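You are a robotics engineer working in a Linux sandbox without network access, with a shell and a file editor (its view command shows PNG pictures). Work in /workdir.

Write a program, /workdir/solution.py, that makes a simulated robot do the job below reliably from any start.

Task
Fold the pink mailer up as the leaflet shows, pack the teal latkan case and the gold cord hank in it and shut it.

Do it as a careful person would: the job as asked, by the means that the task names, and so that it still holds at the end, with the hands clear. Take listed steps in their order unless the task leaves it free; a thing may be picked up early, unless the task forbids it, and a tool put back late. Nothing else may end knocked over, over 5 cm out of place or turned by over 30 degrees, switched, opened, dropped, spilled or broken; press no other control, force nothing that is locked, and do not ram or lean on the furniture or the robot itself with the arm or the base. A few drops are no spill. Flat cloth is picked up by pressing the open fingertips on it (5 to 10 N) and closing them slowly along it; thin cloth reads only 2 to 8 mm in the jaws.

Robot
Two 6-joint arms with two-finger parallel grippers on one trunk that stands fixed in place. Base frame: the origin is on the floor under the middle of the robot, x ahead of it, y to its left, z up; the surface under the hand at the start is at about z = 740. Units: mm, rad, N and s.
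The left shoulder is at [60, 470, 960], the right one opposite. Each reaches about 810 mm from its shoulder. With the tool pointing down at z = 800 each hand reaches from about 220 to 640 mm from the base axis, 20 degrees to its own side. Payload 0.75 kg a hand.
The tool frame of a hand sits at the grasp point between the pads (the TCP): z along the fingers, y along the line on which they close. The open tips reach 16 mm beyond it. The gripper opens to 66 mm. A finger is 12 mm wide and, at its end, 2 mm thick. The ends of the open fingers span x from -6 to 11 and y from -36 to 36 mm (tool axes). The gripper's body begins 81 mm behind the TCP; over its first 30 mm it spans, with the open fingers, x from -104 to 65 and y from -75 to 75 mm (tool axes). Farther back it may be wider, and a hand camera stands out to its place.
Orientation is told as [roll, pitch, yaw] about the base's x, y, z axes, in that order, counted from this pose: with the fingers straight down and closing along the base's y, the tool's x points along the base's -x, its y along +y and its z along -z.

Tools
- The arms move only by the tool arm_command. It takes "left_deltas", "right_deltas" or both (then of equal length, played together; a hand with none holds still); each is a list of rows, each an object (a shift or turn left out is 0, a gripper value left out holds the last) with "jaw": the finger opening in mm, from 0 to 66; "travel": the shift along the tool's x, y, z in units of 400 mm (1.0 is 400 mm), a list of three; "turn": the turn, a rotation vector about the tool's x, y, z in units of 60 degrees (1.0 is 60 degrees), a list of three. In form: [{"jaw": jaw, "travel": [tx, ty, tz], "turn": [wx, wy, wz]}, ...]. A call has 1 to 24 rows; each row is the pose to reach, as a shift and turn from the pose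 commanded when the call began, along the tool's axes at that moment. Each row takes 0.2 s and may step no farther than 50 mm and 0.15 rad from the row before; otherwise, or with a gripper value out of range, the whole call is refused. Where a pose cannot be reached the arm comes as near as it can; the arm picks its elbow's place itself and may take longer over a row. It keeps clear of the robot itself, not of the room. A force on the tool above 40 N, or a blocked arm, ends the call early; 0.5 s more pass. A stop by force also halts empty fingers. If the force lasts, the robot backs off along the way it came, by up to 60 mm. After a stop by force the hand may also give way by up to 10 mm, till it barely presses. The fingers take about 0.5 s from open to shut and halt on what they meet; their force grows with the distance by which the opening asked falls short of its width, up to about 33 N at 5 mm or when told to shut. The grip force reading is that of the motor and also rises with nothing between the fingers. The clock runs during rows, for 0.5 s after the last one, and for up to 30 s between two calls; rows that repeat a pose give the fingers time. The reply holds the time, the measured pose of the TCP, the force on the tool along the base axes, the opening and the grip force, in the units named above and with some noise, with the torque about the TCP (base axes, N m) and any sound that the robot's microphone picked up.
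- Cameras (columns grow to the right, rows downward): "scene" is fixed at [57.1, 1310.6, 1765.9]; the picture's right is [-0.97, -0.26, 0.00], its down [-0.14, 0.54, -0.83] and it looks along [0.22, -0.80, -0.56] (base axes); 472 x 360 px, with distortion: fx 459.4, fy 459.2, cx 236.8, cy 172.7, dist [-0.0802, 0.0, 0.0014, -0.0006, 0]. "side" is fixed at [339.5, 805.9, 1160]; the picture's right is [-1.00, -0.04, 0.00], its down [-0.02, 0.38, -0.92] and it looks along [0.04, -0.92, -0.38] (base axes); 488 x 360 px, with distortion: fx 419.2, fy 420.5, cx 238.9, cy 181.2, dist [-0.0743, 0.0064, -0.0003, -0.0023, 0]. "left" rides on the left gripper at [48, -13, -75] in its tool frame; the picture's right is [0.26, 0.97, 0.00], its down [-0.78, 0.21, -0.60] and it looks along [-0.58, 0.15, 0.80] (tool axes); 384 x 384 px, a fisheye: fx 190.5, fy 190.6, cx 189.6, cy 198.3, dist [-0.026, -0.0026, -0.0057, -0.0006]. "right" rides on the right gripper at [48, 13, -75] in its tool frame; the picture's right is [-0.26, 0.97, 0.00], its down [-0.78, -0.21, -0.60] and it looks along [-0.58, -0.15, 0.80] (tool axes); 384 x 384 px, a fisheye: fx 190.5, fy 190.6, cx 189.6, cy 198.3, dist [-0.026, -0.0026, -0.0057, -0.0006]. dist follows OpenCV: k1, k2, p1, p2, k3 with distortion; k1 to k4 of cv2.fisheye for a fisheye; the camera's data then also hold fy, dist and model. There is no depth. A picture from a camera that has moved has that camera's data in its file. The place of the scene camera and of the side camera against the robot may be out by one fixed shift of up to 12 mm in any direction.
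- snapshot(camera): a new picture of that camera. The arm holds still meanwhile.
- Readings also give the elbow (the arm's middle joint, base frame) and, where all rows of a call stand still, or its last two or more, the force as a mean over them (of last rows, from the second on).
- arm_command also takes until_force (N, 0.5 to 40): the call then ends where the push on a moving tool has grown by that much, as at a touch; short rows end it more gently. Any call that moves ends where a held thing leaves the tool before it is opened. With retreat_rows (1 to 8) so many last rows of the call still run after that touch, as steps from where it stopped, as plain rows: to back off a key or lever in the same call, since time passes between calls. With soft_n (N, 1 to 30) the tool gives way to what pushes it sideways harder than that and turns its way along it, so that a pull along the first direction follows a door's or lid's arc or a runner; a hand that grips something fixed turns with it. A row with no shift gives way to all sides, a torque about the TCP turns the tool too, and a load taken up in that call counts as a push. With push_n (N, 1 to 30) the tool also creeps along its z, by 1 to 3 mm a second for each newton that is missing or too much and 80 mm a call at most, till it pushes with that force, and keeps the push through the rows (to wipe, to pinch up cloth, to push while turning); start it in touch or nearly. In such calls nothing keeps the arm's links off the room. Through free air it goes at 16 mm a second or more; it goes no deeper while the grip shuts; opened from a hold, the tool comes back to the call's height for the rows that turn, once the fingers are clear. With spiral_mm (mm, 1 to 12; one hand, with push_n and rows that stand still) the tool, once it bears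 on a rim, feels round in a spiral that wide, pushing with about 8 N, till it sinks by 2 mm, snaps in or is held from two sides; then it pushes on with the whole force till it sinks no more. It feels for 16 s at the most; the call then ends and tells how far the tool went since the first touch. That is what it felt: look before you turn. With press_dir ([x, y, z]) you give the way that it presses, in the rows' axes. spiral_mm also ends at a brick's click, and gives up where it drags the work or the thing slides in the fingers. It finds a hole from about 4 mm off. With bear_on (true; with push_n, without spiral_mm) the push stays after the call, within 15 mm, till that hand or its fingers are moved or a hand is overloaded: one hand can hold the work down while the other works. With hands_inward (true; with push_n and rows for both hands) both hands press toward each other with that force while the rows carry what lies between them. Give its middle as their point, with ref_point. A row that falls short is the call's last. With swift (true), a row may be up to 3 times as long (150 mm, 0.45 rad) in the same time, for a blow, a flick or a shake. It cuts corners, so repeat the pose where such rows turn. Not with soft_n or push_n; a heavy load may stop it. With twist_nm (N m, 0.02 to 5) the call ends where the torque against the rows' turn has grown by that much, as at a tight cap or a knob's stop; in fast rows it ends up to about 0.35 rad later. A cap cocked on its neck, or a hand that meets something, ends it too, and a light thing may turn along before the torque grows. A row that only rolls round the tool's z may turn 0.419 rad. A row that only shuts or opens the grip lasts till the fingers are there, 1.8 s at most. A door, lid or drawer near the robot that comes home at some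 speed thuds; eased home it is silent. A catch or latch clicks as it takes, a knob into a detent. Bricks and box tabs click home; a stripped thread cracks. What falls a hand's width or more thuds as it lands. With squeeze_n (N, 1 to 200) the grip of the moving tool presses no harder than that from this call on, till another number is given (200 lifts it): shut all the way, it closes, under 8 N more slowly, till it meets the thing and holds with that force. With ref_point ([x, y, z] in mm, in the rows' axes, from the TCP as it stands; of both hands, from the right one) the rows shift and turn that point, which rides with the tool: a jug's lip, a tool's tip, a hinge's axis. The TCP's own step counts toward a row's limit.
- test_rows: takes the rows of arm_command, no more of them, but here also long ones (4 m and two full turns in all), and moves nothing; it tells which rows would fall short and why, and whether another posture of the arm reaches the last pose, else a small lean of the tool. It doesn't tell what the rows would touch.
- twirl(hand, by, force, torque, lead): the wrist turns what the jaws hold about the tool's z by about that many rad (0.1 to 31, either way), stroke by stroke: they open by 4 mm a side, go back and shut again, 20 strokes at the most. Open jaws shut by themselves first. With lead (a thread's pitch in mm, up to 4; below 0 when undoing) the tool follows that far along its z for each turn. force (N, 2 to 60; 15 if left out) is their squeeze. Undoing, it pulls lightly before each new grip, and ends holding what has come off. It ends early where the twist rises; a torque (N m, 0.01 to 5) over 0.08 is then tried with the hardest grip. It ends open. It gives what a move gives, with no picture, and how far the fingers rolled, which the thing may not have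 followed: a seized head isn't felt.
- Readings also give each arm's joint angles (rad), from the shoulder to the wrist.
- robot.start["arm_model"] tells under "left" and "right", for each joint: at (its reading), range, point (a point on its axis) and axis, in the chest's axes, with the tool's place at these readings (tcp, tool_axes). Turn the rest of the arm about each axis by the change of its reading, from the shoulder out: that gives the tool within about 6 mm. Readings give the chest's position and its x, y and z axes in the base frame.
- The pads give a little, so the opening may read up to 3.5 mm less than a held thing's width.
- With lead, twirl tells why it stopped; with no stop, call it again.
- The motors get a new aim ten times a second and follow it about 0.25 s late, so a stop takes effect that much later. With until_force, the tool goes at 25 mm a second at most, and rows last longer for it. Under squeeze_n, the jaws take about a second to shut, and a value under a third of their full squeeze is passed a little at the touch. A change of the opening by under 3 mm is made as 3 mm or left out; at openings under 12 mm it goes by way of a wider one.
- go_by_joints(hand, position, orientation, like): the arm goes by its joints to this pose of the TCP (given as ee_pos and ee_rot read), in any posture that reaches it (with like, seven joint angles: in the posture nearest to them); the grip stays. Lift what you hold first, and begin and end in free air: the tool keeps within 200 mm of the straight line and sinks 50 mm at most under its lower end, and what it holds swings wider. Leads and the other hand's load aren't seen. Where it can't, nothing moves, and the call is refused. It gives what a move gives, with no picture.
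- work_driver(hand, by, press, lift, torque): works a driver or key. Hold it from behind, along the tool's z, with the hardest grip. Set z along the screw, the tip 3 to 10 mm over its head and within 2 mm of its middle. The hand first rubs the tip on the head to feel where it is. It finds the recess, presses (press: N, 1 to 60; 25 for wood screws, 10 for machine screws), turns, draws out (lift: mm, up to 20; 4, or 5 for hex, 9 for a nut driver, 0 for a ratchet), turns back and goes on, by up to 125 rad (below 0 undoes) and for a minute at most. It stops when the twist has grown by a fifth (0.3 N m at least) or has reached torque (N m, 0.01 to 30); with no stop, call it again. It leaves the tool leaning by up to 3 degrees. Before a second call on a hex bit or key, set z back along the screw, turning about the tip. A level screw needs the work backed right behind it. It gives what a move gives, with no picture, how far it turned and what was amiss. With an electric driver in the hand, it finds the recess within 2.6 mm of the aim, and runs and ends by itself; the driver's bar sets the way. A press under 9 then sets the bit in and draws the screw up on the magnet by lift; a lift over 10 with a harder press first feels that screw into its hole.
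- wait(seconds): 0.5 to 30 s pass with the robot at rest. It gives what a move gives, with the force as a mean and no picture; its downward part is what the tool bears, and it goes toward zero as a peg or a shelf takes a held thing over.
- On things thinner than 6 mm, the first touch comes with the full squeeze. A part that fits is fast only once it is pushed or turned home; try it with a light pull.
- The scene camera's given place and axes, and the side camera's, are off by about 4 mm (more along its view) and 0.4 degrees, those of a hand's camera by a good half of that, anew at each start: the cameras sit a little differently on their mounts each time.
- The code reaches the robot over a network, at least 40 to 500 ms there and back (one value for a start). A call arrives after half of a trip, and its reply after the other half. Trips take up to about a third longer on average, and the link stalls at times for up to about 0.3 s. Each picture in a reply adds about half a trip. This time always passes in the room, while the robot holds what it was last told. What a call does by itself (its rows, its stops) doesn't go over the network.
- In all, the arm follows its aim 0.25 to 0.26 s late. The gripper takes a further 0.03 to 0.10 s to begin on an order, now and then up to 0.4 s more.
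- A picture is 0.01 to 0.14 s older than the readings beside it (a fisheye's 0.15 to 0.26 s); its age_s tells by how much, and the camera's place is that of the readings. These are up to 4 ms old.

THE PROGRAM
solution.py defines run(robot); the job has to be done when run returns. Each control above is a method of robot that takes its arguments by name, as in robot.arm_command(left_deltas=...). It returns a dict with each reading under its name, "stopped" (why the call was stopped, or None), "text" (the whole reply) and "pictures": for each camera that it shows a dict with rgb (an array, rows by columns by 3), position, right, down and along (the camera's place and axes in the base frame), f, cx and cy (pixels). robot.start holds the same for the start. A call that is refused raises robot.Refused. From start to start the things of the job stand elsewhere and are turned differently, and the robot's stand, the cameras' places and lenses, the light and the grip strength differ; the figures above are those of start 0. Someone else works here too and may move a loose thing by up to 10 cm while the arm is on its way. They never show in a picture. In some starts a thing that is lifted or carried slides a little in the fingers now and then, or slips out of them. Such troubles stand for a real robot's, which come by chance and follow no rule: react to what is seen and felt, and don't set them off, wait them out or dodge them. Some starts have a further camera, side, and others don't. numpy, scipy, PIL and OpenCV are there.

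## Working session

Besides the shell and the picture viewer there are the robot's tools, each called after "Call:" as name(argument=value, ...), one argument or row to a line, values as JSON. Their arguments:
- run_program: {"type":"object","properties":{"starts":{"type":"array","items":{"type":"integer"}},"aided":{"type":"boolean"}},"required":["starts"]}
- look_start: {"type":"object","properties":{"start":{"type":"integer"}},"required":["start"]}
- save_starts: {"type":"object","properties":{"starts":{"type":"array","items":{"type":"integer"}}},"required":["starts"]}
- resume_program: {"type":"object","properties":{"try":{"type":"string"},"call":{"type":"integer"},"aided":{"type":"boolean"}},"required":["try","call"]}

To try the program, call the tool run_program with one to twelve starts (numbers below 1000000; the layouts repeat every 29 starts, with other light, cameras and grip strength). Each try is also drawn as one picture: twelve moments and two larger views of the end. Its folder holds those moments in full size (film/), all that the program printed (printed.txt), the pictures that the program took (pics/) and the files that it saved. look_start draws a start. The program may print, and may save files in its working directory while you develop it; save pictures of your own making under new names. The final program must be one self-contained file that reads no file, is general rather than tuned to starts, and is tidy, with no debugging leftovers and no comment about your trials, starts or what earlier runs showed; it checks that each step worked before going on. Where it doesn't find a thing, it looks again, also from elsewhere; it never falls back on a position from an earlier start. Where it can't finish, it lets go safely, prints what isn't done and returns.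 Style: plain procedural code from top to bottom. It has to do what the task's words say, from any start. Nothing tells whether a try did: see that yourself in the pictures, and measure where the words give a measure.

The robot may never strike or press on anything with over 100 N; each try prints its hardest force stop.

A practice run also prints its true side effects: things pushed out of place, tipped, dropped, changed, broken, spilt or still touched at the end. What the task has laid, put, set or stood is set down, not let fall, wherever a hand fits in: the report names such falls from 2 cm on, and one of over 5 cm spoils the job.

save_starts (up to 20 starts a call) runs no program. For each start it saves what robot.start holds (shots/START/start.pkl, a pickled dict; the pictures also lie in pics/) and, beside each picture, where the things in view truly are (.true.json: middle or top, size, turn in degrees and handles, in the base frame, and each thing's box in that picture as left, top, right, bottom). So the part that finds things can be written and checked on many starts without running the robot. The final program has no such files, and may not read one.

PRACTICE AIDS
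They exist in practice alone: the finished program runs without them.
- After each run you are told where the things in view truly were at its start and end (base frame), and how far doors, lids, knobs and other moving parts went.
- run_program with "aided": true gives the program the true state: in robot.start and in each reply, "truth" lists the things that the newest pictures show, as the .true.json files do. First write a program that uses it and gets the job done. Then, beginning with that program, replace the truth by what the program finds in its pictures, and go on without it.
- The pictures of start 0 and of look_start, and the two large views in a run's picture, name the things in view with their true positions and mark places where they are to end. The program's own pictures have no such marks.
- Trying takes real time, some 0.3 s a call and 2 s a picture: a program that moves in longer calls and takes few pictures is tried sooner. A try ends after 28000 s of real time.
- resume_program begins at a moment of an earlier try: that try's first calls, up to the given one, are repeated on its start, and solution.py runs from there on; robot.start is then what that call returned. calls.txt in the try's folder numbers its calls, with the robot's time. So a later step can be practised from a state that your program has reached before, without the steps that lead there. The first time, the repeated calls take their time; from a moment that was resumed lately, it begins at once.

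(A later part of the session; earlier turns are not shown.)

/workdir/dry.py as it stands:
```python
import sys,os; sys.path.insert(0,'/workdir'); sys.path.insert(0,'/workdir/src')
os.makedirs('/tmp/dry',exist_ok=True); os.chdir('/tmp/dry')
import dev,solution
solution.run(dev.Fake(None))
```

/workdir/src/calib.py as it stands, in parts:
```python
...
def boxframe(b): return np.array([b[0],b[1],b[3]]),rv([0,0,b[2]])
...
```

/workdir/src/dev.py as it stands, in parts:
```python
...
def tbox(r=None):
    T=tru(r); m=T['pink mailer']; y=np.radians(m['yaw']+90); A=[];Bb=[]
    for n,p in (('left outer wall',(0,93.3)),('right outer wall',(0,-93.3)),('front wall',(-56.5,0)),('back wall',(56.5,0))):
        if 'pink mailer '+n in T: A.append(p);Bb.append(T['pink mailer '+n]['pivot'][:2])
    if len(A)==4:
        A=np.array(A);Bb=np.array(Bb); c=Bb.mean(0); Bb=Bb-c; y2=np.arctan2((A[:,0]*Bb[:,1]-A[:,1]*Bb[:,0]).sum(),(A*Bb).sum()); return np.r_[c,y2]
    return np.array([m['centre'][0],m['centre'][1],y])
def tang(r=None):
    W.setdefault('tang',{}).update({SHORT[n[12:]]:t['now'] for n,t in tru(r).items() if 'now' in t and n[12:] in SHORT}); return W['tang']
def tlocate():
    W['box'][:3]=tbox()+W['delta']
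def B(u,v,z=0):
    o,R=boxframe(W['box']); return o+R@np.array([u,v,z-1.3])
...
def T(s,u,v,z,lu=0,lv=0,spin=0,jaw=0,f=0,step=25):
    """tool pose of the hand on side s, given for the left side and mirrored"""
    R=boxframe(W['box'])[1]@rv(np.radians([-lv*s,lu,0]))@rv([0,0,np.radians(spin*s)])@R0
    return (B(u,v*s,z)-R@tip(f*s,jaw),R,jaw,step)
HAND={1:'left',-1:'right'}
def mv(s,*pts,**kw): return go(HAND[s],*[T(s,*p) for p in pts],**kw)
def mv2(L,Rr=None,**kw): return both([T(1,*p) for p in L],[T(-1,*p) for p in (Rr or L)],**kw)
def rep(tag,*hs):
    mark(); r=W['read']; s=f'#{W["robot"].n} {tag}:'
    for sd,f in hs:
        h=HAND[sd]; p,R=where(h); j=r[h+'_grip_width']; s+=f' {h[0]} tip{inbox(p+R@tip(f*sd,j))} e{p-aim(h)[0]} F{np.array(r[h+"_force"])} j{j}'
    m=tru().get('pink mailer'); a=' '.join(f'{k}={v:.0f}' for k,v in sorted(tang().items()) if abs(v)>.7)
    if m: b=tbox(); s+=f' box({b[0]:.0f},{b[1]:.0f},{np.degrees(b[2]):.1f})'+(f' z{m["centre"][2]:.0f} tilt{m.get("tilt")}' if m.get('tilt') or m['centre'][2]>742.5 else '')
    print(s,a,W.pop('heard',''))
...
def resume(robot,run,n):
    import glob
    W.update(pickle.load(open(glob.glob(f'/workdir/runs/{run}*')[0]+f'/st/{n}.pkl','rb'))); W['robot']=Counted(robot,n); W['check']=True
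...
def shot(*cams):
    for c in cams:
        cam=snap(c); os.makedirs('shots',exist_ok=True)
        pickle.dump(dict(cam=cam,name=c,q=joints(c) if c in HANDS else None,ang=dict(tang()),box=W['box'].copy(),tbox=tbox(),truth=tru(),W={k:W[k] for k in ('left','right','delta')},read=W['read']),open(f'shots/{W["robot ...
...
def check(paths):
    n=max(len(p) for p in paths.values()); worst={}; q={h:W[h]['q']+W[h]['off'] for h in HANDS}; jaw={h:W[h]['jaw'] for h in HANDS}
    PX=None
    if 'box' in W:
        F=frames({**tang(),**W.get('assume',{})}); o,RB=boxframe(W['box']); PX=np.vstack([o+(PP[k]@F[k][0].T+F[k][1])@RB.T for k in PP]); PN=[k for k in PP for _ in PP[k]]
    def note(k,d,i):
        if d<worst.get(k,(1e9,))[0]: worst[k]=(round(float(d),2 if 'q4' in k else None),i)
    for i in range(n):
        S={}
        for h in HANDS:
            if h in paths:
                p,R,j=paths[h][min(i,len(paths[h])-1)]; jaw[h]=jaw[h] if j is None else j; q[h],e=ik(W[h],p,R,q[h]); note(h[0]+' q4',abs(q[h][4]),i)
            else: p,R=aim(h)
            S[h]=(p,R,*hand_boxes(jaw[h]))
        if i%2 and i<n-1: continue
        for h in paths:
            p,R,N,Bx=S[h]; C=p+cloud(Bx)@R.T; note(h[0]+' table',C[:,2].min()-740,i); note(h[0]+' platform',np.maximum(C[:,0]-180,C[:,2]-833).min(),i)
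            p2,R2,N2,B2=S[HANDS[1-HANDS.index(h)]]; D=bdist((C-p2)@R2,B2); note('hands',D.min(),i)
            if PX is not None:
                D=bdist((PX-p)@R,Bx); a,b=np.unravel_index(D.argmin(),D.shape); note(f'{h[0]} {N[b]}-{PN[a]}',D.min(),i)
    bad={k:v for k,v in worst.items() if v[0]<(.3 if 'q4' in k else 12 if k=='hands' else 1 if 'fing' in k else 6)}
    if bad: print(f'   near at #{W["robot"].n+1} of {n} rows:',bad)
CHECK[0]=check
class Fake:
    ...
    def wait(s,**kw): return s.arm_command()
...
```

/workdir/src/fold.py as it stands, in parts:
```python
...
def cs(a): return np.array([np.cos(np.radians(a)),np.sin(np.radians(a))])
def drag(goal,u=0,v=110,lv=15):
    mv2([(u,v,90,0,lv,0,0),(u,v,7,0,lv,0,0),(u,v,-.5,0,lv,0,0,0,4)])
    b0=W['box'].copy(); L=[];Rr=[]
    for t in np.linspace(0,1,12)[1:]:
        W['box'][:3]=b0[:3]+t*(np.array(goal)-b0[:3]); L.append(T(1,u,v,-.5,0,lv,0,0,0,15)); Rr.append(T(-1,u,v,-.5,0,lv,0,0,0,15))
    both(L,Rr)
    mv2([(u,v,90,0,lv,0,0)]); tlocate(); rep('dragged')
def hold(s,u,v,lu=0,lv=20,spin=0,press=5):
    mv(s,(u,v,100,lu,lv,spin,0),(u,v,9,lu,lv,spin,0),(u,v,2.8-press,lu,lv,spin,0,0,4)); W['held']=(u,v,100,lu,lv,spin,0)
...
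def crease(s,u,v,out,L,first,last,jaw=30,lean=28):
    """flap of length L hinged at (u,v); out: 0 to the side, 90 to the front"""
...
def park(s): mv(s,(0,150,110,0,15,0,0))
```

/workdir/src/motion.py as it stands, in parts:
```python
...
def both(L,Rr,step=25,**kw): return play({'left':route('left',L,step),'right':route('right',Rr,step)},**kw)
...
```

Call:
resume_program(
  try="009_start18",
  call=14,
  aided=true,
)

```text
start 18: the program ran to its end; ended at 151 s after 45 calls; force stops 0; side effects: none; picture: runs/015_start18/film.png
truly, at the start (base frame, mm): pink mailer middle [314.0, 49.0, 741.0], turned -91.0 degrees; teal latkan case middle [396.0, 345.0, 749.0], turned 25.0 degrees; pink mailer inside top [318.0, 49.0, 743.0], turned -91.0 degrees; gold cord hank middle [410.0, -287.0, 748.0], turned -156.0 degrees; pink mailer left back ear middle [404.0, 162.0, 741.0], turned to 0.0 degrees (shut 90.0, open 0.0); pink mailer left outer wall middle [317.0, 174.0, 741.0], turned to -0.0 degrees (shut 90.0, open 0.0); pink mailer left wall top middle [318.0, 209.0, 741.0], turned to 0.0 degrees (shut 90.0, open 0.0); pink mailer left inner wall middle [319.0, 243.0, 741.0], turned to 0.0 degrees (shut 90.0, open 0.0); pink mailer left lid wing middle [492.0, 150.0, 741.0], turned to 0.0 degrees (shut 90.0, open 0.0); pink mailer back wall middle [402.0, 47.0, 741.0], turned to -0.0 degrees (shut 90.0, open 0.0); pink mailer left front ear middle [231.0, 166.0, 741.0], turned to -0.0 degrees (shut 90.0, open 0.0); pink mailer lid middle [489.0, 45.0, 741.0], turned to -0.0 degrees (shut 90.0, open 0.0); pink mailer right outer wall middle [311.0, -76.0, 741.0], turned to -0.0 degrees (shut 90.0, open 0.0); pink mailer right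 wall top middle [310.0, -111.0, 741.0], turned to 0.0 degrees (shut 90.0, open 0.0); pink mailer right front ear middle [225.0, -64.0, 741.0], turned to -0.0 degrees (shut 90.0, open 0.0); pink mailer right inner wall middle [309.0, -145.0, 741.0], turned to 0.0 degrees (shut 90.0, open 0.0)
truly, at the end (base frame, mm): pink mailer middle [325.0, 6.0, 742.0], turned -91.0 degrees; teal latkan case middle [396.0, 345.0, 749.0], turned 25.0 degrees; pink mailer inside top [329.0, 6.0, 743.0], turned -91.0 degrees; gold cord hank middle [410.0, -287.0, 748.0], turned -156.0 degrees; pink mailer left inner wall middle [328.0, 172.0, 773.0], turned to 75.9 degrees (shut 90.0, open 0.0); pink mailer right inner wall middle [322.0, -161.0, 773.0], turned to 73.8 degrees (shut 90.0, open 0.0); pink mailer left wall top middle [328.0, 166.0, 742.0], turned to 8.8 degrees (shut 90.0, open 0.0); pink mailer left outer wall middle [328.0, 131.0, 742.0], turned to 0.0 degrees (shut 90.0, open 0.0); pink mailer right wall top middle [322.0, -154.0, 742.0], turned to 8.5 degrees (shut 90.0, open 0.0); pink mailer left back ear middle [414.0, 100.0, 766.0], turned to 77.9 degrees (shut 90.0, open 0.0); pink mailer right outer wall middle [323.0, -119.0, 742.0], turned to 0.0 degrees (shut 90.0, open 0.0); pink mailer left front ear middle [241.0, 123.0, 742.0], turned to 0.0 degrees (shut 90.0, open 0.0); pink mailer right front ear middle [236.0, -107.0, 742.0], turned to 0.0 degrees (shut 90.0, open 0.0); pink mailer right back ear middle [410.0, -91.0, 766.0], turned to 77.1 degrees (shut 90.0, open 0.0); pink mailer back wall middle [413.0, 5.0, 742.0], turned to -0.0 degrees (shut 90.0, open 0.0); pink mailer left lid wing middle [502.0, 108.0, 742.0], turned to 0.0 degrees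 (shut 90.0, open 0.0)
truly, parts that move: pink mailer left back ear turns from 90 (shut) to 0 (open) degrees: 0 at the start, 0 to 172 on the way, 77.9 at the end; pink mailer left outer wall turns from 90 (shut) to 0 (open) degrees: -0 at the start, -0 to 3.8 on the way, 0 at the end; pink mailer left wall top turns from 90 (shut) to 0 (open) degrees: 0 at the start, -1 to 25.8 on the way, 8.8 at the end; pink mailer left inner wall turns from 90 (shut) to 0 (open) degrees: 0 at the start, 0 to 154.1 on the way, 75.9 at the end; pink mailer left lid wing turns from 90 (shut) to 0 (open) degrees: 0 at the start, 0 to 0 on the way, 0 at the end; pink mailer back wall turns from 90 (shut) to 0 (open) degrees: -0 at the start, -0 to -0 on the way, -0 at the end; pink mailer left front ear turns from 90 (shut) to 0 (open) degrees: -0 at the start, -0 to -0 on the way, 0 at the end; pink mailer lid turns from 90 (shut) to 0 (open) degrees: -0 at the start, -0 to -0 on the way, -0 at the end
push: l tip[ 86.2 142.5   1.1] e[2.3 7.6 1.2] F[-7.8 12.9  9.9] j31.2 r tip[ 36.8 -55.5   2.7] e[ 1.8 -0.7  4.9] F[-6.5 -7.1 12. ] j0.0 box(314,13,-1.2)  
#21 lifted: l tip[ 88.9 126.6  37.4] e[ 5.   9.9 -2.3] F[-0.1  9.4  4.5] j31.2 box(316,14,-2.5) bearL=44 
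#22 free: box(316,14,-2.2) bearL=18 
#25 over: l tip[87.7 50.7  8.9] e[ 3.3 -2.6 10.2] F[-6.8 13.5 16.4] j30.3 r tip[ 35.6 -56.9   2.3] e[ 3.3 -0.5  4.4] F[-3.  -4.2 11.3] j0.0 box(318,14,-3.1) bearL=172 
#26 free: box(318,14,-3.4) bearL=79 
#30 push: l tip[  1.6 225.7   0.6] e[2.1 8.3 0.7] F[-5.1 17.4 13.7] j32.1 r tip[-0.1 26.4  1.9] e[-0.   1.3  4.1] F[-2.6 -7.1 10.1] j0.0 box(318,16,-3.4) bearL=79 
#31 lifted: l tip[  2.1 171.5  61.5] e[2.  1.2 3. ] F[-4.2  4.3  4.7] j30.3 box(319,13,-3.7) bearL=79 innerL=73 topL=9 
#32 free: box(319,13,-3.5) bearL=79 innerL=22 topL=-1 
#35 over: l tip[  2.5 113.8   5.7] e[ 2.2 -0.8  4.4] F[-4.2  7.3  9.7] j30.0 r tip[-0.2 29.   2.6] e[0.6 2.4 4.8] F[-2.3 -4.  10.9] j0.0 box(319,14,-3.6) bearL=79 innerL=154 topL=26 
#36 free: box(319,14,-3.7) bearL=79 innerL=76 topL=9 
   near at #40 of 14 rows: {'l fing-bearL': (-3, 13)}
#41 push: r tip[  85.4 -142.7   -0.4] e[ 1.2 -7.7 -0.3] F[ -7.5 -13.3   9. ] j31.5 l tip[35.1 52.3  3. ] e[-0.1 -2.6  5.2] F[-4.8  7.4 13.3] j0.0 box(320,10,-3.4) bearL=78 innerL=76 topL=9 
#42 lifted: r tip[  89.5 -125.8   36.8] e[ 5.  -9.4 -2.9] F[ -3.9 -12.    7.1] j31.2 box(323,10,-1.8) bearL=78 bearR=44 innerL=76 topL=9 
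#43 free: box(323,9,-1.9) bearL=78 bearR=18 innerL=76 topL=9 
#46 over: r tip[ 86.9 -52.2   8.3] e[2.8 1.  9.6] F[ -8.  -13.   15.8] j30.3 l tip[35.1 55.4  3.1] e[ 1.8 -3.1  5.3] F[-2.1  5.6 12.5] j0.0 box(324,8,-1.3) bearL=78 bearR=172 innerL=76 topL=9 
#47 free: box(324,8,-1.2) bearL=78 bearR=77 innerL=76 topL=9 
#51 push: r tip[   0.5 -224.1   -0.8] e[ 0.6 -6.9 -0.7] F[ -4.2 -16.1   9.6] j31.8 l tip[ -0.9 -26.7   3.2] e[-0.9 -1.6  5.4] F[-4.  8. 13.] j0.0 box(324,6,-0.9) bearL=78 bearR=77 innerL=76 topL=9 
#52 lifted: r tip[  -0.1 -169.3   62.1] e[-0.1  0.8  3.5] F[-4.2 -5.3  5.9] j30.0 box(325,7,-1.2) bearL=78 bearR=77 innerL=76 innerR=78 topL=9 topR=6 
#53 free: box(325,6,-1.2) bearL=78 bearR=77 innerL=76 innerR=22 topL=9 topR=-2 
#56 over: r tip[   1.7 -112.1    6.4] e[1.7 2.3 5. ] F[-4.9 -8.8 12.2] j30.0 l tip[ -1.4 -25.8   2.8] e[-0.4 -2.4  4.9] F[-2.3  6.3 12.7] j0.0 box(326,6,-0.9) bearL=78 bearR=77 innerL=76 innerR=154 topL=9 topR=26 
#57 free: box(326,6,-0.9) bearL=78 bearR=77 innerL=76 innerR=74 topL=9 topR=8
```

```bash
cd /workdir
tail -4 runs/015_start18/calls.txt
cat >> src/fold.py <<'E'
def raise_side(s,dwell=6):
    def P(xz,st=6): return (0,93.3+xz[0],xz[1]+1.4,0,32,0,0,-1,st)
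    mv(s,P((85,100),25),P((85,3),25),P((64,3),5)); rep('push',(s,1),(-s,0))
    mv(s,*[P(66*cs(a+3)) for a in range(4,50,4)]); rep('48',(s,1),(-s,0))
    mv(s,*[P(66*cs(a+3)) for a in range(52,90,4)]); rep('88',(s,1),(-s,0)); shot('side')
    W['robot'].wait(seconds=dwell)
    mv(s,*[P((68+(88-a)*.4)*cs(a),12) for a in range(80,25,-10)],P((90,70),25)); tlocate(); rep('free'); shot(HAND[s])
E
cat > solution.py <<'E'
import sys; sys.path.insert(0,'/workdir/src')
from fold import *
def run(robot):
    resume(robot,'015',61)
    park(1); hold(-1,0,35,press=8); raise_side(1)
E
python3 dry.py | grep near
```

```text
56 143.0 s arm_command
57 146.6 s arm_command
58 147.0 s snapshot
59 150.5 s arm_commandTraceback (most recent call last):
  File "/workdir/dry.py", line 4, in <module>
    solution.run(dev.Fake(None))
    ~~~~~~~~~~~~^^^^^^^^^^^^^^^^
  File "/workdir/solution.py", line 4, in run
    resume(robot,'015',61)
    ~~~~~~^^^^^^^^^^^^^^^^
  File "/workdir/src/dev.py", line 54, in resume
    W.update(pickle.load(open(glob.glob(f'/workdir/runs/{run}*')[0]+f'/st/{n}.pkl','rb'))); W['robot']=Counted(robot,n); W['check']=True
                         ~~~~^^^^^^^^^^^^^^^^^^^^^^^^^^^^^^^^^^^^^^^^^^^^^^^^^^^^^^^^^^^
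FileNotFoundError: [Errno 2] No such file or directory: '/workdir/runs/015_start18/st/61.pkl'
```

```bash
cd /workdir && cat >> src/fold.py <<'E'
def roll_side(s,a0,u=0,spin=0,lu=0):
    f=1 if spin==0 else -1
    def P(xz,lv,jaw,st=6): return (u,93.3+xz[0],xz[1]+1.4,lu,lv,spin,jaw,f,st)
    def L(a,r): return r*cs(a)+2*cs(a-90)
    st=L(a0,46)+[3,-3]
    mv(s,P(st+[45,70],45,50,25),P(st+40*cs(45),45,50,25),P(st,45,50,8)); rep('straddle',(s,1)); shot('side')
    mv(s,*[P(L(a,46),45,50) for a in np.linspace(a0+4,90,10)]); rep('upright',(s,1),(-s,0)); shot('side')
    mv(s,*[P((1,z),lv,j) for z,lv,j in ((45,38,52),(43,30,52),(41,22,51),(38,15,47),(35,10,41),(32,6,34),(29,3,27),(27,0,20))]); rep('down',(s,1),(-s,0)); shot('side')
    mv(s,*[P((1,27),0,j) for j in (14,8,4,4,4)]); rep('pinch',(s,1),(-s,0)); shot('side')
E
cat > solution.py <<'E'
import sys; sys.path.insert(0,'/workdir/src')
from fold import *
def run(robot):
    resume(robot,'015',59)
    park(1); hold(-1,0,35,press=8); raise_side(1)
    roll_side(1,tang()['outerL'])
    mv(1,(0,92,27,0,0,0,0),(0,92,27,0,0,0,0)); rep('shut',(1,0))
    mv(1,(0,92,27,0,0,0,40),(0,92,27,0,0,0,66),(0,92,27,0,0,0,66)); rep('open',(1,0)); shot('side')
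E
python3 dry.py | grep near
```

```text
   near at #62 of 12 rows: {'l fing-innerL': (-4, 11)}
   near at #63 of 12 rows: {'l fing-innerL': (-4, 0)}
   near at #71 of 20 rows: {'l fing-innerL': (-7, 10)}
```

Call:
resume_program(
  try="015_start18",
  call=59,
  aided=true,
)

```text
start 18: the program ran to its end; ended at 197 s after 20 calls; force stops 0; side effects: order box is still touched; order box left roll is still touched; picture: runs/016_start18/film.png
truly, at the start (base frame, mm): pink mailer middle [314.0, 49.0, 741.0], turned -91.0 degrees; teal latkan case middle [396.0, 345.0, 749.0], turned 25.0 degrees; pink mailer inside top [318.0, 49.0, 743.0], turned -91.0 degrees; gold cord hank middle [410.0, -287.0, 748.0], turned -156.0 degrees; pink mailer left back ear middle [404.0, 162.0, 741.0], turned to 0.0 degrees (shut 90.0, open 0.0); pink mailer left outer wall middle [317.0, 174.0, 741.0], turned to -0.0 degrees (shut 90.0, open 0.0); pink mailer left wall top middle [318.0, 209.0, 741.0], turned to 0.0 degrees (shut 90.0, open 0.0); pink mailer left inner wall middle [319.0, 243.0, 741.0], turned to 0.0 degrees (shut 90.0, open 0.0); pink mailer left lid wing middle [492.0, 150.0, 741.0], turned to 0.0 degrees (shut 90.0, open 0.0); pink mailer back wall middle [402.0, 47.0, 741.0], turned to -0.0 degrees (shut 90.0, open 0.0); pink mailer left front ear middle [231.0, 166.0, 741.0], turned to -0.0 degrees (shut 90.0, open 0.0); pink mailer lid middle [489.0, 45.0, 741.0], turned to -0.0 degrees (shut 90.0, open 0.0); pink mailer right outer wall middle [311.0, -76.0, 741.0], turned to -0.0 degrees (shut 90.0, open 0.0); pink mailer right wall top middle [310.0, -111.0, 741.0], turned to 0.0 degrees (shut 90.0, open 0.0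); pink mailer right front ear middle [225.0, -64.0, 741.0], turned to -0.0 degrees (shut 90.0, open 0.0); pink mailer right inner wall middle [309.0, -145.0, 741.0], turned to 0.0 degrees (shut 90.0, open 0.0)
truly, at the end (base frame, mm): pink mailer middle [330.0, 9.0, 741.0], turned -91.0 degrees; teal latkan case middle [396.0, 345.0, 749.0], turned 25.0 degrees; pink mailer inside top [334.0, 9.0, 743.0], turned -91.0 degrees; gold cord hank middle [410.0, -287.0, 748.0], turned -156.0 degrees; pink mailer left outer wall middle [332.0, 118.0, 769.0], turned to 59.6 degrees (shut 90.0, open 0.0); pink mailer left inner wall middle [332.0, 107.0, 811.0], turned to 92.0 degrees (shut 90.0, open 0.0); pink mailer left wall top middle [333.0, 135.0, 799.0], turned to 11.6 degrees (shut 90.0, open 0.0); pink mailer left back ear middle [419.0, 102.0, 766.0], turned to 77.9 degrees (shut 90.0, open 0.0); pink mailer right outer wall middle [327.0, -116.0, 742.0], turned to 0.1 degrees (shut 90.0, open 0.0); pink mailer front wall middle [242.0, 11.0, 742.0], turned to 0.0 degrees (shut 90.0, open 0.0); pink mailer back wall middle [418.0, 7.0, 741.0], turned to 0.0 degrees (shut 90.0, open 0.0); pink mailer left front ear middle [246.0, 126.0, 742.0], turned to 0.0 degrees (shut 90.0, open 0.0); pink mailer right back ear middle [414.0, -89.0, 766.0], turned to 77.1 degrees (shut 90.0, open 0.0); pink mailer right front ear middle [240.0, -104.0, 742.0], turned to 0.0 degrees (shut 90.0, open 0.0); pink mailer right wall top middle [326.0, -151.0, 742.0], turned to 8.5 degrees (shut 90.0, open 0.0); pink mailer right inner wall middle [326.0, -158.0, 773.0], turned to 73.8 degrees (shut 90.0, open 0.0)
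truly, parts that move: pink mailer left back ear turns from 90 (shut) to 0 (open) degrees: 0 at the start, 0 to 172 on the way, 77.9 at the end; pink mailer left outer wall turns from 90 (shut) to 0 (open) degrees: -0 at the start, -0 to 95.2 on the way, 59.6 at the end; pink mailer left wall top turns from 90 (shut) to 0 (open) degrees: 0 at the start, -1 to 25.9 on the way, 11.6 at the end; pink mailer left inner wall turns from 90 (shut) to 0 (open) degrees: 0 at the start, 0 to 154.4 on the way, 92 at the end; pink mailer left lid wing turns from 90 (shut) to 0 (open) degrees: 0 at the start, 0 to 0 on the way, 0 at the end; pink mailer back wall turns from 90 (shut) to 0 (open) degrees: -0 at the start, -0 to -0 on the way, 0 at the end; pink mailer left front ear turns from 90 (shut) to 0 (open) degrees: -0 at the start, -0 to -0 on the way, 0 at the end; pink mailer lid turns from 90 (shut) to 0 (open) degrees: -0 at the start, -0 to -0 on the way, 0 at the end
   near at #62 of 12 rows: {'l fing-innerL': (-4, 11)}
#62 push: l tip[  6.5 168.4   0.1] e[ 6.3 10.8 -4.1] F[-2.1 13.9  2.3] j0.0 r tip[  1.  -31.7   2.5] e[0.9 3.1 7.7] F[ -5.4 -12.3  20.6] j0.0 box(328,8,-1.5) bearL=78 bearR=77 innerL=94 innerR=74 topL=10 topR=8 
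#63 48: l tip[  5.5 136.8  57.4] e[5.3 2.  4.7] F[-2.4  8.2  5.8] j0.0 r tip[  1.1 -31.9   2.4] e[1.  2.9 7.6] F[-5.7 -9.2 15.7] j0.0 box(328,7,-1.5) bearL=78 bearR=77 innerL=84 innerR=74 outerL=56 topL=11 topR=8 
#64 88: l tip[ 2.8 91.7 70.6] e[ 2.6 -0.5  3.3] F[-1.1  3.3  3.7] j0.0 r tip[  1.3 -31.6   2. ] e[1.2 3.2 7.1] F[-4.6 -7.3 14.5] j0.0 box(329,8,-1.3) bearL=78 bearR=77 innerL=84 innerR=74 outerL=93 topL=11 topR=8 
#67 free: box(329,8,-1.3) bearL=78 bearR=77 innerL=84 innerR=74 outerL=54 topL=10 topR=8 
#69 straddle: l tip[  1.5 124.7  35. ] e[ 1.3 -0.3  0.6] F[-2.7  3.5  2.8] j49.8 box(330,8,-1.5) bearL=78 bearR=77 innerL=98 innerR=74 outerL=58 topL=11 topR=8 
#71 upright: l tip[ 1.4 97.5 45.9] e[ 1.5  1.9 -1.5] F[-3.   4.9  1. ] j50.1 r tip[ -1.1 -32.8   2.6] e[2.3 4.7 7.7] F[-2.8 -6.  13.8] j0.0 box(330,8,-1.5) bearL=78 bearR=77 innerL=85 innerR=74 outerL=90 topL=10 topR=8 
#73 down: l tip[ 1.6 95.1 29.3] e[1.6 0.6 1. ] F[-2.8  3.7  2.5] j20.4 r tip[ -1.1 -32.8   2.6] e[2.3 4.7 7.7] F[-2.3 -6.1 14.2] j0.0 box(330,9,-1.5) bearL=78 bearR=77 innerL=143 innerR=74 outerL=93 topL=17 topR=8 
#75 pinch: l tip[ 1.4 96.7 28.4] e[ 1.4  1.5 -0. ] F[ 1.6 -4.2  0.8] j5.7 r tip[ -1.1 -32.8   2.6] e[2.3 4.7 7.7] F[-2.6 -6.6 14.8] j0.0 box(330,9,-1.4) bearL=78 bearR=77 innerL=154 innerR=74 outerL=89 topL=26 topR=8 
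#77 shut: l tip[ 1.6 93.5 28.8] e[1.6 1.5 1.8] F[-2.   1.2  8.5] j4.8 box(330,9,-1.4) bearL=78 bearR=77 innerL=154 innerR=74 outerL=89 topL=26 topR=8 
#78 open: l tip[ 1.9 94.2 28.8] e[1.8 2.2 1.8] F[ 0.6 -1.2  0.5] j66.0 box(330,9,-1.4) bearL=78 bearR=77 innerL=92 innerR=74 outerL=60 topL=12 topR=8
```

```bash
cd /workdir
python3 - <<'E'
s=open('src/fold.py').read()
a=s.index('def drag'); b=s.index('def raise_side')
s=s[:a]+'''def drag(goal,u=0,v=110,lv=15,spin=0):
    mv2([(u,v,100,0,lv,spin,0),(u,v,7,0,lv,spin,0),(u,v,-.5,0,lv,spin,0,0,4)])
    b0=W['box'].copy(); L=[];Rr=[]
    for t in np.linspace(0,1,12)[1:]:
        W['box'][:3]=b0[:3]+t*(np.array(goal)-b0[:3]); L.append(T(1,u,v,-.5,0,lv,spin,0,0,15)); Rr.append(T(-1,u,v,-.5,0,lv,spin,0,0,15))
    both(L,Rr)
    mv2([(u,v,100,0,lv,spin,0)]); tlocate(); rep('dragged')
def hold(s,u,v,lu=0,lv=20,spin=0,press=5):
    mv(s,(u,v,100,lu,lv,spin,0),(u,v,9,lu,lv,spin,0),(u,v,2.8-press,lu,lv,spin,0,0,4)); W['held']=(u,v,100,lu,lv,spin,0)
def unhold(s): mv(s,W['held'],(0,150,110,0,15,W['held'][5],0))
def park(s,*spins): mv(s,*[(0,150,110,0,15,sp,0) for sp in spins or (0,)])
def crease(s,u,v,out,L,first,last,dwell=0,jaw=30,lean=28,side=0):
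    """flap of length L hinged at (u,v); out: 0 to the side, 90 to the front"""
    c,n=cs(out)
    def P(xz,lv=12,st=6,j=jaw): return (u-n*xz[0],v+c*xz[0],xz[1]+1.4,-n*lv,c*lv+side,out,j,1,st)
    mv(s,P((L+10,100),12,25),P((L+10,6),12,25),P((L+10,-1.5),12,4),P((L-6,-1.5),12,5)); rep('push',(s,1),(-s,0))
    mv(s,*[P((L-6+min(a/10,2))*cs(a)) for a in range(4,first+1,4)]); rep('lifted',(s,1))
    mv(s,*[P((L+14)*cs(a),12,12) for a in np.linspace(first-10,8,5)]); tlocate(); rep('free'); shot(HAND[s])
    d=.28*L; path=[]
    for a in range(8,last+1,4):
        xz=L*cs(a)-d*cs(max(a,72)); path.append(P((xz[0],max(xz[1],1) if a<90 else xz[1]),np.interp(a,[72,150],[12,lean]),8,np.interp(a,[60,110],[jaw,30])))
    mv(s,*path[::2],path[-1]); rep('over',(s,1),(-s,0))
    if dwell: W['robot'].wait(seconds=dwell)
    mv(s,*[p[:-1]+(14,) for p in path[:16:-4]],P((L+4)*cs(65),12,14),P((L*.6,100),12,25)); tlocate(); rep('free'); shot(HAND[s])
def ear_grip(s,a,jaw,back=0,step=8):
    """pose that grips the back ear while the back wall stands at a degrees"""
    RB=boxframe(W['box'])[1]; Q=rv([0,-np.radians(a),0])@rv([-s*np.radians(12),0,0])
    R=RB@Q@rv([0,np.radians(38+a*.15),0])@rv([0,0,np.pi])@R0
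    return (B(56.5,s*90,1.4)+RB@Q@[38,0,32]-back*R[:,2],R,jaw,step)
def raise_back(s,a0,a1):
    h=HAND[s]
    go(h,ear_grip(s,a0,36,90,25),ear_grip(s,a0,36,0,15)); go(h,ear_grip(s,a0,0)); rep('gripped',(s,0))
    go(h,*[ear_grip(s,a,0) for a in np.linspace(a0,a1,12)]); rep('raised',(s,0),(-s,0))
def leave_back(s,a1,a0):
    h=HAND[s]
    if a0!=a1: go(h,*[ear_grip(s,a,0) for a in np.linspace(a1,a0,6)])
    go(h,ear_grip(s,a0,30)); go(h,ear_grip(s,a0,30,90,25)); tlocate(); rep('left')
def front_ear(s,dwell=4):
    def P(a,r=33,z=44,j=56,st=8): return (-56.5+r*cs(a)[1],90+r*cs(a)[0],z,-8,10,90,j,-1,st)
    mv(s,P(-32,38,110,56,25),P(-32,38,44,56,20),*[P(a) for a in range(-15,141,15)]); rep('pushed',(s,-1),(-s,0))
    mv(s,*[(-55+j/2*k,62,44,-8*(j/56),10,90,j,-1,6) for j,k in ((44,.75),(32,.8),(20,.9),(10,1),(0,1),(0,1))]); rep('pinched',(s,0))
    W['robot'].wait(seconds=dwell)
    mv(s,(-55+15,62,44,0,10,90,30,-1,6)); mv(s,*[P(a,st=14) for a in range(135,59,-25)],P(60,36,110,56,25)); tlocate(); rep('free'); shot(HAND[s])
'''+s[b:]
open('src/fold.py','w').write(s)
E
cat > solution.py <<'E'
import sys; sys.path.insert(0,'/workdir/src')
from fold import *
def run(robot):
    resume(robot,'009',14); W['delta']=W['box'][:3]-tbox()
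    drag([290,10,0])
    for s in (1,-1):
        park(s); hold(-s,30,55); crease(s,84,90,0,51,56,184,5)
        mv(-s,W['held']); hold(-s,0,-25); crease(s,0,160,0,63,80,180); unhold(-s)
    for s in (1,-1): park(s,0,-90,-179)
    hold(1,-20,55,spin=-179); raise_back(-1,0,68); leave_back(-1,68,32); unhold(1); park(-1,-179); shot('left','right','side')
    drag([355,10,0],-15,98,12,-179)
    park(1,-90,0,90); hold(-1,28,45,spin=-179,press=7); crease(1,-56.5,62,90,62,52,184,3,66,20,8); shot('side')
    mv(-1,W['held']); hold(-1,10,45,spin=-179); front_ear(1); unhold(-1); park(1,0,-90,-179); park(-1,-90,0,90)
    hold(1,10,45,spin=-179); front_ear(-1); unhold(1); park(-1,0,-90,-179); shot('left','right','side')
E
python3 dry.py | grep -A0 near
```

```text
   near at #66 of 11 rows: {'l platform': (0, 10)}Traceback (most recent call last):
  File "/workdir/dry.py", line 4, in <module>
    solution.run(dev.Fake(None))
    ~~~~~~~~~~~~^^^^^^^^^^^^^^^^
  File "/workdir/solution.py", line 10, in run
    hold(1,-20,55,spin=-179); raise_back(-1,0,68); leave_back(-1,68,32); unhold(1); park(-1,-179); shot('left','right','side')
                              ~~~~~~~~~~^^^^^^^^^
  File "/workdir/src/fold.py", line 34, in raise_back
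    go(h,ear_grip(s,a0,36,90,25),ear_grip(s,a0,36,0,15)); go(h,ear_grip(s,a0,0)); rep('gripped',(s,0))
    ~~^^^^^^^^^^^^^^^^^^^^^^^^^^^^^^^^^^^^^^^^^^^^^^^^^^
  File "/workdir/src/motion.py", line 61, in go
    def go(h,*pts,step=25,**kw): return play({h:route(h,pts,step)},**kw)
                                        ~~~~^^^^^^^^^^^^^^^^^^^^^^^^^^^^
  File "/workdir/src/motion.py", line 32, in play
    C={h:rows_for(h,list(p)+[p[-1]]*(n-len(p))) for h,p in paths.items()}
         ~~~~~~~~^^^^^^^^^^^^^^^^^^^^^^^^^^^^^^
  File "/workdir/src/motion.py", line 24, in rows_for
    if e>1e-3 or (q<a['rng'][:,0]+.02).any() or (q>a['rng'][:,1]-.02).any() or q[2]<.3: raise RuntimeError(f'{h} cannot reach {p.round()} {q.round(2)} {e}')
                                                                                        ^^^^^^^^^^^^^^^^^^^^^^^^^^^^^^^^^^^^^^^^^^^^^^^^^^^^^^^^^^^^^^^^^^^^
RuntimeError: right cannot reach [434. -67. 847.] [ 0.6  1.3  0.2  0.6  2.  -2.4] 0.001349635354560661
```

```bash
cd /workdir && python3 - <<'E'
s=open('src/fold.py').read()
s=s.replace("RB@Q@[38,0,32]-back*R[:,2],R","RB@Q@[38,0,32]+RB@[-.35*back,0,back],R").replace("ear_grip(s,a0,36,90,25),ear_grip(s,a0,36,0,15)","ear_grip(s,a0,56,70,25),ear_grip(s,a0,56,0,15)").replace("ear_grip(s,a0,30)); go(h,ear_grip(s,a0,30,90,25))","ear_grip(s,a0,56)); go(h,ear_grip(s,a0,56,70,25))")
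open('src/fold.py','w').write(s)
s=open('solution.py').read()
s=s.replace("hold(1,-20,55,spin=-179)","hold(1,-20,55,8,spin=-179)")
open('solution.py','w').write(s)
s=open('src/dev.py').read()
s=s.replace("def rep(tag,*hs):\n","def rep(tag,*hs):\n    if isinstance(W['robot'].r,Fake): return print('#',W['robot'].n,tag,end='; ')\n").replace("if bad: print(f'   near","if bad: print(f'\\n   near")
s+='''def assume(**k):
    if isinstance(W['robot'].r,Fake): W['assume']={**W.get('assume',{}),**k}
'''
s=s.replace("def tlocate():\n","def tlocate():\n    if isinstance(W['robot'].r,Fake): return\n")
open('src/dev.py','w').write(s)
E
cat > solution.py <<'E'
import sys; sys.path.insert(0,'/workdir/src')
from fold import *
def run(robot):
    resume(robot,'009',14); W['delta']=W['box'][:3]-tbox()
    drag([290,10,0])
    for s in (1,-1):
        k='L' if s>0 else 'R'
        park(s); hold(-s,30,55); crease(s,84,90,0,51,56,184,5); assume(**{'bear'+k:92})
        mv(-s,W['held']); hold(-s,0,-25); crease(s,0,160,0,63,80,180); unhold(-s); assume(**{'inner'+k:76,'top'+k:9})
    for s in (1,-1): park(s,0,-90,-179)
    hold(1,-20,55,8,spin=-179); raise_back(-1,0,68); assume(back=33); leave_back(-1,68,32); unhold(1); park(-1,-179); shot('left','right','side')
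    drag([355,10,0],-15,98,12,-179)
    park(1,-90,0,90); hold(-1,28,45,spin=-179,press=7); crease(1,-56.5,62,90,62,52,184,3,66,20,8); shot('side'); assume(front=92)
    mv(-1,W['held']); hold(-1,10,45,spin=-179); front_ear(1); assume(fearL=92); unhold(-1); park(1,0,-90,-179); park(-1,-90,0,90)
    hold(1,10,45,spin=-179); front_ear(-1); unhold(1); park(-1,0,-90,-179); shot('left','right','side')
E
python3 dry.py
```

```text
# 17 dragged; # 20 push; # 21 lifted; # 22 free; # 25 over; # 27 free; # 31 push; # 32 lifted; # 33 free; # 36 over; # 37 free; 
   near at #41 of 13 rows: {'l fing-bearL': (0, 12)}
# 42 push; # 43 lifted; # 44 free; # 47 over; # 49 free; # 53 push; # 54 lifted; # 55 free; # 58 over; # 59 free; # 68 gripped; # 69 raised; # 72 left; 
   near at #78 of 9 rows: {'l platform': (2, 8), 'r platform': (2, 8)}

   near at #79 of 11 rows: {'l platform': (2, 0), 'r platform': (2, 0)}
# 80 dragged; 
   near at #83 of 11 rows: {'r fing-bearR': (-7, 10)}

   near at #84 of 16 rows: {'l platform': (-9, 12)}
# 84 push; 
   near at #85 of 13 rows: {'l platform': (1, 0)}
# 85 lifted; 
   near at #86 of 6 rows: {'l platform': (-1, 5)}
# 86 free; 
   near at #88 of 31 rows: {'l platform': (-1, 0)}
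# 89 over; # 91 free; 
   near at #95 of 8 rows: {'r fing-bearR': (0, 7)}
# 97 pushed; # 98 pinched; # 101 free; 
   near at #108 of 12 rows: {'l fing-fearL': (-2, 11)}
# 110 pushed; # 111 pinched; # 114 free; 
```

```bash
cd /workdir && python3 - <<'E'
s=open('src/fold.py').read()
s=s.replace("def drag(goal,u=0,v=110,lv=15,spin=0):","def drag(goal,u=0,v=110,lv=15,spin=0,lu=0):").replace(",0,lv,spin,0",",lu,lv,spin,0")
s=s.replace("def P(xz,lv=12,st=6,j=jaw): return (u-n*xz[0],v+c*xz[0],xz[1]+1.4,-n*lv,","def P(xz,lv=12,st=6,j=jaw): return (u-n*xz[0],v+c*xz[0],xz[1]+1.4,-n*(lv-4),")
open('src/fold.py','w').write(s)
s=open('solution.py').read()
s=s.replace("drag([355,10,0],-15,98,12,-179)","drag([368,5,0],-15,98,12,-179,8)").replace("hold(-1,28,45,spin=-179,press=7)","hold(-1,26,34,spin=-179,press=7)").replace("hold(-1,10,45,","hold(-1,10,36,").replace("hold(1,10,45,","hold(1,10,36,")
open('solution.py','w').write(s)
E
python3 dry.py
```

```text
# 17 dragged; # 20 push; # 21 lifted; # 22 free; # 25 over; # 27 free; # 31 push; # 32 lifted; # 33 free; # 36 over; # 37 free; 
   near at #41 of 13 rows: {'l fing-bearL': (0, 12)}
# 42 push; # 43 lifted; # 44 free; # 47 over; # 49 free; # 53 push; # 54 lifted; # 55 free; # 58 over; # 59 free; # 68 gripped; # 69 raised; # 72 left; # 80 dragged; 
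   near at #83 of 11 rows: {'r eye-bearR': (-3, 10)}

   near at #84 of 16 rows: {'l platform': (4, 10)}
# 84 push; # 85 lifted; # 86 free; 
   near at #88 of 31 rows: {'hands': (9, 26)}
# 89 over; 
   near at #91 of 11 rows: {'hands': (11, 0)}
# 91 free; 
   near at #95 of 8 rows: {'r eye-bearR': (-2, 7)}
# 97 pushed; # 98 pinched; # 101 free; 
   near at #108 of 12 rows: {'l eye-bearL': (-2, 11)}
# 110 pushed; # 111 pinched; # 114 free; 
```

```bash
cd /workdir && sed -i 's/hold(-1,26,34,spin/hold(-1,26,36,-8,spin/; s/hold(-1,10,36,/hold(-1,15,38,-8,/; s/hold(1,10,36,/hold(1,15,38,-8,/' solution.py && python3 dry.py | grep near
```

```text
   near at #41 of 13 rows: {'l fing-bearL': (0, 12)}
   near at #84 of 16 rows: {'l platform': (4, 10)}
   near at #88 of 31 rows: {'hands': (10, 26)}
```

Call:
resume_program(
  try="009_start18",
  call=14,
  aided=true,
)

```text
start 18: the program ran to its end; ended at 348 s after 107 calls; force stops 0; side effects: none; picture: runs/017_start18/film.png
truly, at the start (base frame, mm): pink mailer middle [314.0, 49.0, 741.0], turned -91.0 degrees; teal latkan case middle [396.0, 345.0, 749.0], turned 25.0 degrees; pink mailer inside top [318.0, 49.0, 743.0], turned -91.0 degrees; gold cord hank middle [410.0, -287.0, 748.0], turned -156.0 degrees; pink mailer left back ear middle [404.0, 162.0, 741.0], turned to 0.0 degrees (shut 90.0, open 0.0); pink mailer left outer wall middle [317.0, 174.0, 741.0], turned to -0.0 degrees (shut 90.0, open 0.0); pink mailer left wall top middle [318.0, 209.0, 741.0], turned to 0.0 degrees (shut 90.0, open 0.0); pink mailer left inner wall middle [319.0, 243.0, 741.0], turned to 0.0 degrees (shut 90.0, open 0.0); pink mailer left lid wing middle [492.0, 150.0, 741.0], turned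 to 0.0 degrees (shut 90.0, open 0.0); pink mailer back wall middle [402.0, 47.0, 741.0], turned to -0.0 degrees (shut 90.0, open 0.0); pink mailer left front ear middle [231.0, 166.0, 741.0], turned to -0.0 degrees (shut 90.0, open 0.0); pink mailer lid middle [489.0, 45.0, 741.0], turned to -0.0 degrees (shut 90.0, open 0.0); pink mailer right outer wall middle [311.0, -76.0, 741.0], turned to -0.0 degrees (shut 90.0, open 0.0); pink mailer right wall top middle [310.0, -111.0, 741.0], turned to 0.0 degrees (shut 90.0, open 0.0); pink mailer right front ear middle [225.0, -64.0, 741.0], turned to -0.0 degrees (shut 90.0, open 0.0); pink mailer right inner wall middle [309.0, -145.0, 741.0], turned to 0.0 degrees (shut 90.0, open 0.0)
truly, at the end (base frame, mm): pink mailer middle [380.0, 14.0, 742.0], turned -92.0 degrees; teal latkan case middle [396.0, 345.0, 749.0], turned 25.0 degrees; pink mailer inside top [384.0, 14.0, 743.0], turned -92.0 degrees; gold cord hank middle [410.0, -287.0, 748.0], turned -156.0 degrees; pink mailer right inner wall middle [376.0, -147.0, 774.0], turned to 83.3 degrees (shut 90.0, open 0.0); pink mailer left inner wall middle [385.0, 177.0, 773.0], turned to 83.3 degrees (shut 90.0, open 0.0); pink mailer right wall top middle [376.0, -146.0, 742.0], turned to 10.0 degrees (shut 90.0, open 0.0); pink mailer left wall top middle [385.0, 174.0, 742.0], turned to 6.7 degrees (shut 90.0, open 0.0); pink mailer right outer wall middle [377.0, -111.0, 742.0], turned to 0.0 degrees (shut 90.0, open 0.0); pink mailer left outer wall middle [384.0, 139.0, 742.0], turned to 0.0 degrees (shut 90.0, open 0.0); pink mailer left back ear middle [469.0, 101.0, 767.0], turned to 90.3 degrees (shut 90.0, open 0.0); pink mailer right front ear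 middle [290.0, -99.0, 742.0], turned to 0.1 degrees (shut 90.0, open 0.0); pink mailer left front ear middle [297.0, 131.0, 742.0], turned to 0.0 degrees (shut 90.0, open 0.0); pink mailer right back ear middle [463.0, -104.0, 742.0], turned to 0.0 degrees (shut 90.0, open 0.0); pink mailer front wall middle [292.0, 16.0, 742.0], turned to 0.0 degrees (shut 90.0, open 0.0); pink mailer back wall middle [468.0, 11.0, 742.0], turned to -0.0 degrees (shut 90.0, open 0.0)
truly, parts that move: pink mailer left back ear turns from 90 (shut) to 0 (open) degrees: 0 at the start, 0 to 172 on the way, 90.3 at the end; pink mailer left outer wall turns from 90 (shut) to 0 (open) degrees: -0 at the start, -0 to 6.2 on the way, 0 at the end; pink mailer left wall top turns from 90 (shut) to 0 (open) degrees: 0 at the start, -0.7 to 25.9 on the way, 6.7 at the end; pink mailer left inner wall turns from 90 (shut) to 0 (open) degrees: 0 at the start, 0 to 154.1 on the way, 83.3 at the end; pink mailer left lid wing turns from 90 (shut) to 0 (open) degrees: 0 at the start, 0 to 0.1 on the way, 0.1 at the end; pink mailer back wall turns from 90 (shut) to 0 (open) degrees: -0 at the start, -0 to -0 on the way, -0 at the end; pink mailer left front ear turns from 90 (shut) to 0 (open) degrees: -0 at the start, -0 to -0 on the way, 0 at the end; pink mailer lid turns from 90 (shut) to 0 (open) degrees: -0 at the start, -0 to -0 on the way, 0 at the end
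=90 innerL=84 innerR=23 topL=7 topR=-2 
#58 over: r tip[   1.7 -112.4    6. ] e[1.6 1.9 4.7] F[-3.8 -7.2  9.8] j30.0 l tip[ -3.8 -27.1   3.2] e[-1.6 -3.6  5.4] F[-3.1  5.3 13.4] j0.0 box(312,11,-3.1) bearL=90 innerL=84 innerR=154 topL=7 topR=26 
#59 free: box(312,11,-3.1) bearL=90 innerL=84 innerR=84 topL=7 topR=10 

   near at #66 of 11 rows: {'l rail-innerL': (3, 10)}
#68 gripped: r tip[ 88.9 -95.5  13.8] e[ 2.7 -2.1 -4.2] F[-7.  -4.6  0.8] j0.0 box(313,10,-3.1) bearL=90 innerL=84 innerR=84 topL=7 topR=10 
#69 raised: r tip[ 48.2 -94.7  29.1] e[-1.3 -0.7 -4.2] F[ 2.5  4.  -2. ] j0.0 l tip[-19.7  51.2   3.8] e[ 0.1 -3.7  5.9] F[-2.8  4.8 12.7] j0.0 box(313,9,-3.1) bearL=90 innerL=84 innerR=84 topL=7 topR=10 
#72 left: box(313,9,-3.1) bearL=90 innerL=84 innerR=84 topL=7 topR=10 
#80 dragged: box(371,6,0.0) bearL=90 innerL=83 innerR=83 topL=7 topR=10 

   near at #84 of 16 rows: {'l platform': (-1, 10)}
#84 push: l tip[-116.5   60.7    1.1] e[-3.9 -1.2  1. ] F[-4.6  4.2  4.1] j66.0 r tip[ 25.5 -31.9   3.4] e[-0.6  3.8  7.5] F[-5.1 -6.6 12. ] j0.0 box(376,11,-0.9) bearL=90 innerL=83 innerR=83 topL=7 topR=10 
#85 lifted: l tip[-93.2  64.   44.3] e[-0.9  1.9 -3.1] F[-1.2  1.8 -2.1] j65.7 box(376,12,-0.9) bearL=90 innerL=83 innerR=83 topL=7 topR=10 
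#86 free: box(376,12,-0.9) bearL=90 innerL=83 innerR=83 topL=7 topR=10 

   near at #88 of 32 rows: {'l platform': (4, 0)}
#89 over: l tip[-9.8 60.   4.2] e[ 2.  -2.   5.9] F[-5.5  7.2 10. ] j30.0 r tip[ 21.5 -36.9   2.8] e[0.1 4.7 6.8] F[-3.  -3.4 10. ] j0.0 box(377,12,-1.3) bearL=90 innerL=83 innerR=83 topL=7 topR=10 
#91 free: box(377,13,-1.2) bearL=90 innerL=83 innerR=83 topL=7 topR=10 
#97 pushed: l tip[-33.5  66.5  44.3] e[-0.4 -0.1  0.3] F[-1.9  4.5  1.3] j56.1 r tip[ 14.  -33.8   3.3] e[-1.1  4.   5.4] F[-2.7 -4.5 11.5] j0.0 box(380,16,-1.5) bearL=90 innerL=83 innerR=83 topL=7 topR=10 
#98 pinched: l tip[-54.4  60.9  44.4] e[ 0.6 -1.   0.4] F[-2.8  3.3  1.3] j0.0 box(380,16,-1.5) bearL=90 innerL=83 innerR=83 topL=7 topR=10 
#101 free: box(380,16,-1.8) bearL=90 innerL=83 innerR=83 topL=7 topR=10 
#110 pushed: r tip[-32.7 -67.3  42.9] e[ 0.7 -0.6 -1. ] F[-2.6 -3.3  0.2] j55.5 l tip[15.7 34.3  4.2] e[ 0.6 -3.5  6.3] F[-4.   5.1 11.5] j0.0 box(380,13,-1.5) bearL=90 innerL=83 innerR=83 topL=7 topR=10 
#111 pinched: r tip[-55.3 -63.   42.7] e[-0.3 -1.  -1.3] F[-4.5 -4.5  0.1] j0.0 box(380,12,-1.5) bearL=90 innerL=83 innerR=83 topL=7 topR=10 
#114 free: box(381,12,-1.8) bearL=90 innerL=83 innerR=83 topL=7 topR=10
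```

```bash
cd /workdir && sed -n 1,24p runs/017_start18/printed.txt | cut -c1-230 | grep -v '^$'
```

```text
#17 dragged: box(302,12,-0.6)  
#20 push: l tip[ 86.3 143.7   0.9] e[2.5 7.8 1. ] F[-7.3 13.1  9.7] j31.5 r tip[ 32.9 -55.8   2.2] e[ 2.9 -0.9  4.4] F[-4.7 -6.3 11.4] j0.0 box(304,15,-1.2)  
#21 lifted: l tip[ 88.1 125.3  40.1] e[ 4.2  8.2 -0.4] F[-1.3  9.3  5.8] j31.2 box(305,14,-1.8) bearL=49 
#22 free: box(306,15,-1.7) bearL=20 
#25 over: l tip[88.9 50.6  8.9] e[ 4.5 -2.8 10.2] F[-5.2 11.8 15.7] j30.3 r tip[ 32.3 -58.4   2.5] e[ 4.3 -0.7  4.7] F[-1.9 -3.6 11.4] j0.0 box(308,15,-2.8) bearL=172 
#27 free: box(308,16,-3.4) bearL=90 
#31 push: l tip[  1.7 225.7   0.1] e[2.1 7.5 0.2] F[-3.3 15.1  6.8] j31.8 r tip[-0.3 26.7  2.1] e[-0.2  1.6  4.3] F[-2.3 -7.3 10.6] j0.0 box(308,17,-3.4) bearL=90 
#32 lifted: l tip[  0.3 170.7  60.7] e[0.2 0.5 1.2] F[-3.3  2.9  1. ] j30.0 box(308,15,-3.4) bearL=90 innerL=25 
#33 free: box(309,15,-3.3) bearL=90 innerL=22 
#36 over: l tip[  2.6 112.8   6.1] e[ 2.2 -1.7  4.8] F[-3.7  7.  10.6] j30.0 r tip[ 0.1 28.3  2. ] e[0.5 2.5 4.2] F[-2.3 -5.5 11.3] j0.0 box(309,15,-3.7) bearL=90 innerL=154 topL=26 
#37 free: box(309,16,-3.6) bearL=90 innerL=84 topL=10 
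#42 push: r tip[  84.4 -140.6   -0.1] e[ 0.2 -4.9 -0.1] F[-6.4 -9.8  7.4] j30.9 l tip[29.7 51.7  3.1] e[-0.5 -3.1  5.3] F[-3.8  4.8 12.4] j0.0 box(309,14,-3.1) bearL=90 innerL=84 outerL=1 topL=7 
#43 lifted: r tip[  83.5 -117.6   37.9] e[-0.5 -1.1 -2.6] F[-3.  -3.3 -0.4] j30.0 box(310,14,-3.3) bearL=90 bearR=1 innerL=84 outerL=1 topL=7 
#44 free: box(310,14,-3.3) bearL=90 bearR=1 innerL=84 outerL=1 topL=7 
#47 over: r tip[ 84.2 -50.6   3.2] e[0.2 2.6 4.4] F[-4.7 -6.6  8.9] j30.0 l tip[30.2 51.9  3.2] e[ 0.2 -4.2  5.4] F[-3.4  4.3 12.7] j0.0 box(310,14,-3.4) bearL=90 innerL=84 outerL=1 topL=7 
#49 free: box(310,13,-3.4) bearL=90 innerL=84 topL=7 
#53 push: r tip[   0.4 -223.8   -0.7] e[ 0.3 -5.8 -0.6] F[ -5.8 -13.6   9.9] j31.5 l tip[ -2.2 -27.3   3.1] e[-2.4 -2.1  5.2] F[-4.2  8.2 11.4] j0.0 box(311,12,-3.1) bearL=90 innerL=84 topL=7 
#54 lifted: r tip[  -0.4 -170.4   61.8] e[-0.5  0.   2.3] F[-4.8 -4.4  3.9] j30.3 box(312,12,-2.8) bearL=90 innerL=84 innerR=76 topL=7 topR=8 
#55 free: box(312,12,-2.7) bearL=90 innerL=84 innerR=23 topL=7 topR=-2 
#58 over: r tip[   1.7 -112.4    6. ] e[1.6 1.9 4.7] F[-3.8 -7.2  9.8] j30.0 l tip[ -3.8 -27.1   3.2] e[-1.6 -3.6  5.4] F[-3.1  5.3 13.4] j0.0 box(312,11,-3.1) bearL=90 innerL=84 innerR=154 topL=7 topR=26 
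#59 free: box(312,11,-3.1) bearL=90 innerL=84 innerR=84 topL=7 topR=10 
   near at #66 of 11 rows: {'l rail-innerL': (3, 10)}
#68 gripped: r tip[ 88.9 -95.5  13.8] e[ 2.7 -2.1 -4.2] F[-7.  -4.6  0.8] j0.0 box(313,10,-3.1) bearL=90 innerL=84 innerR=84 topL=7 topR=10 
```

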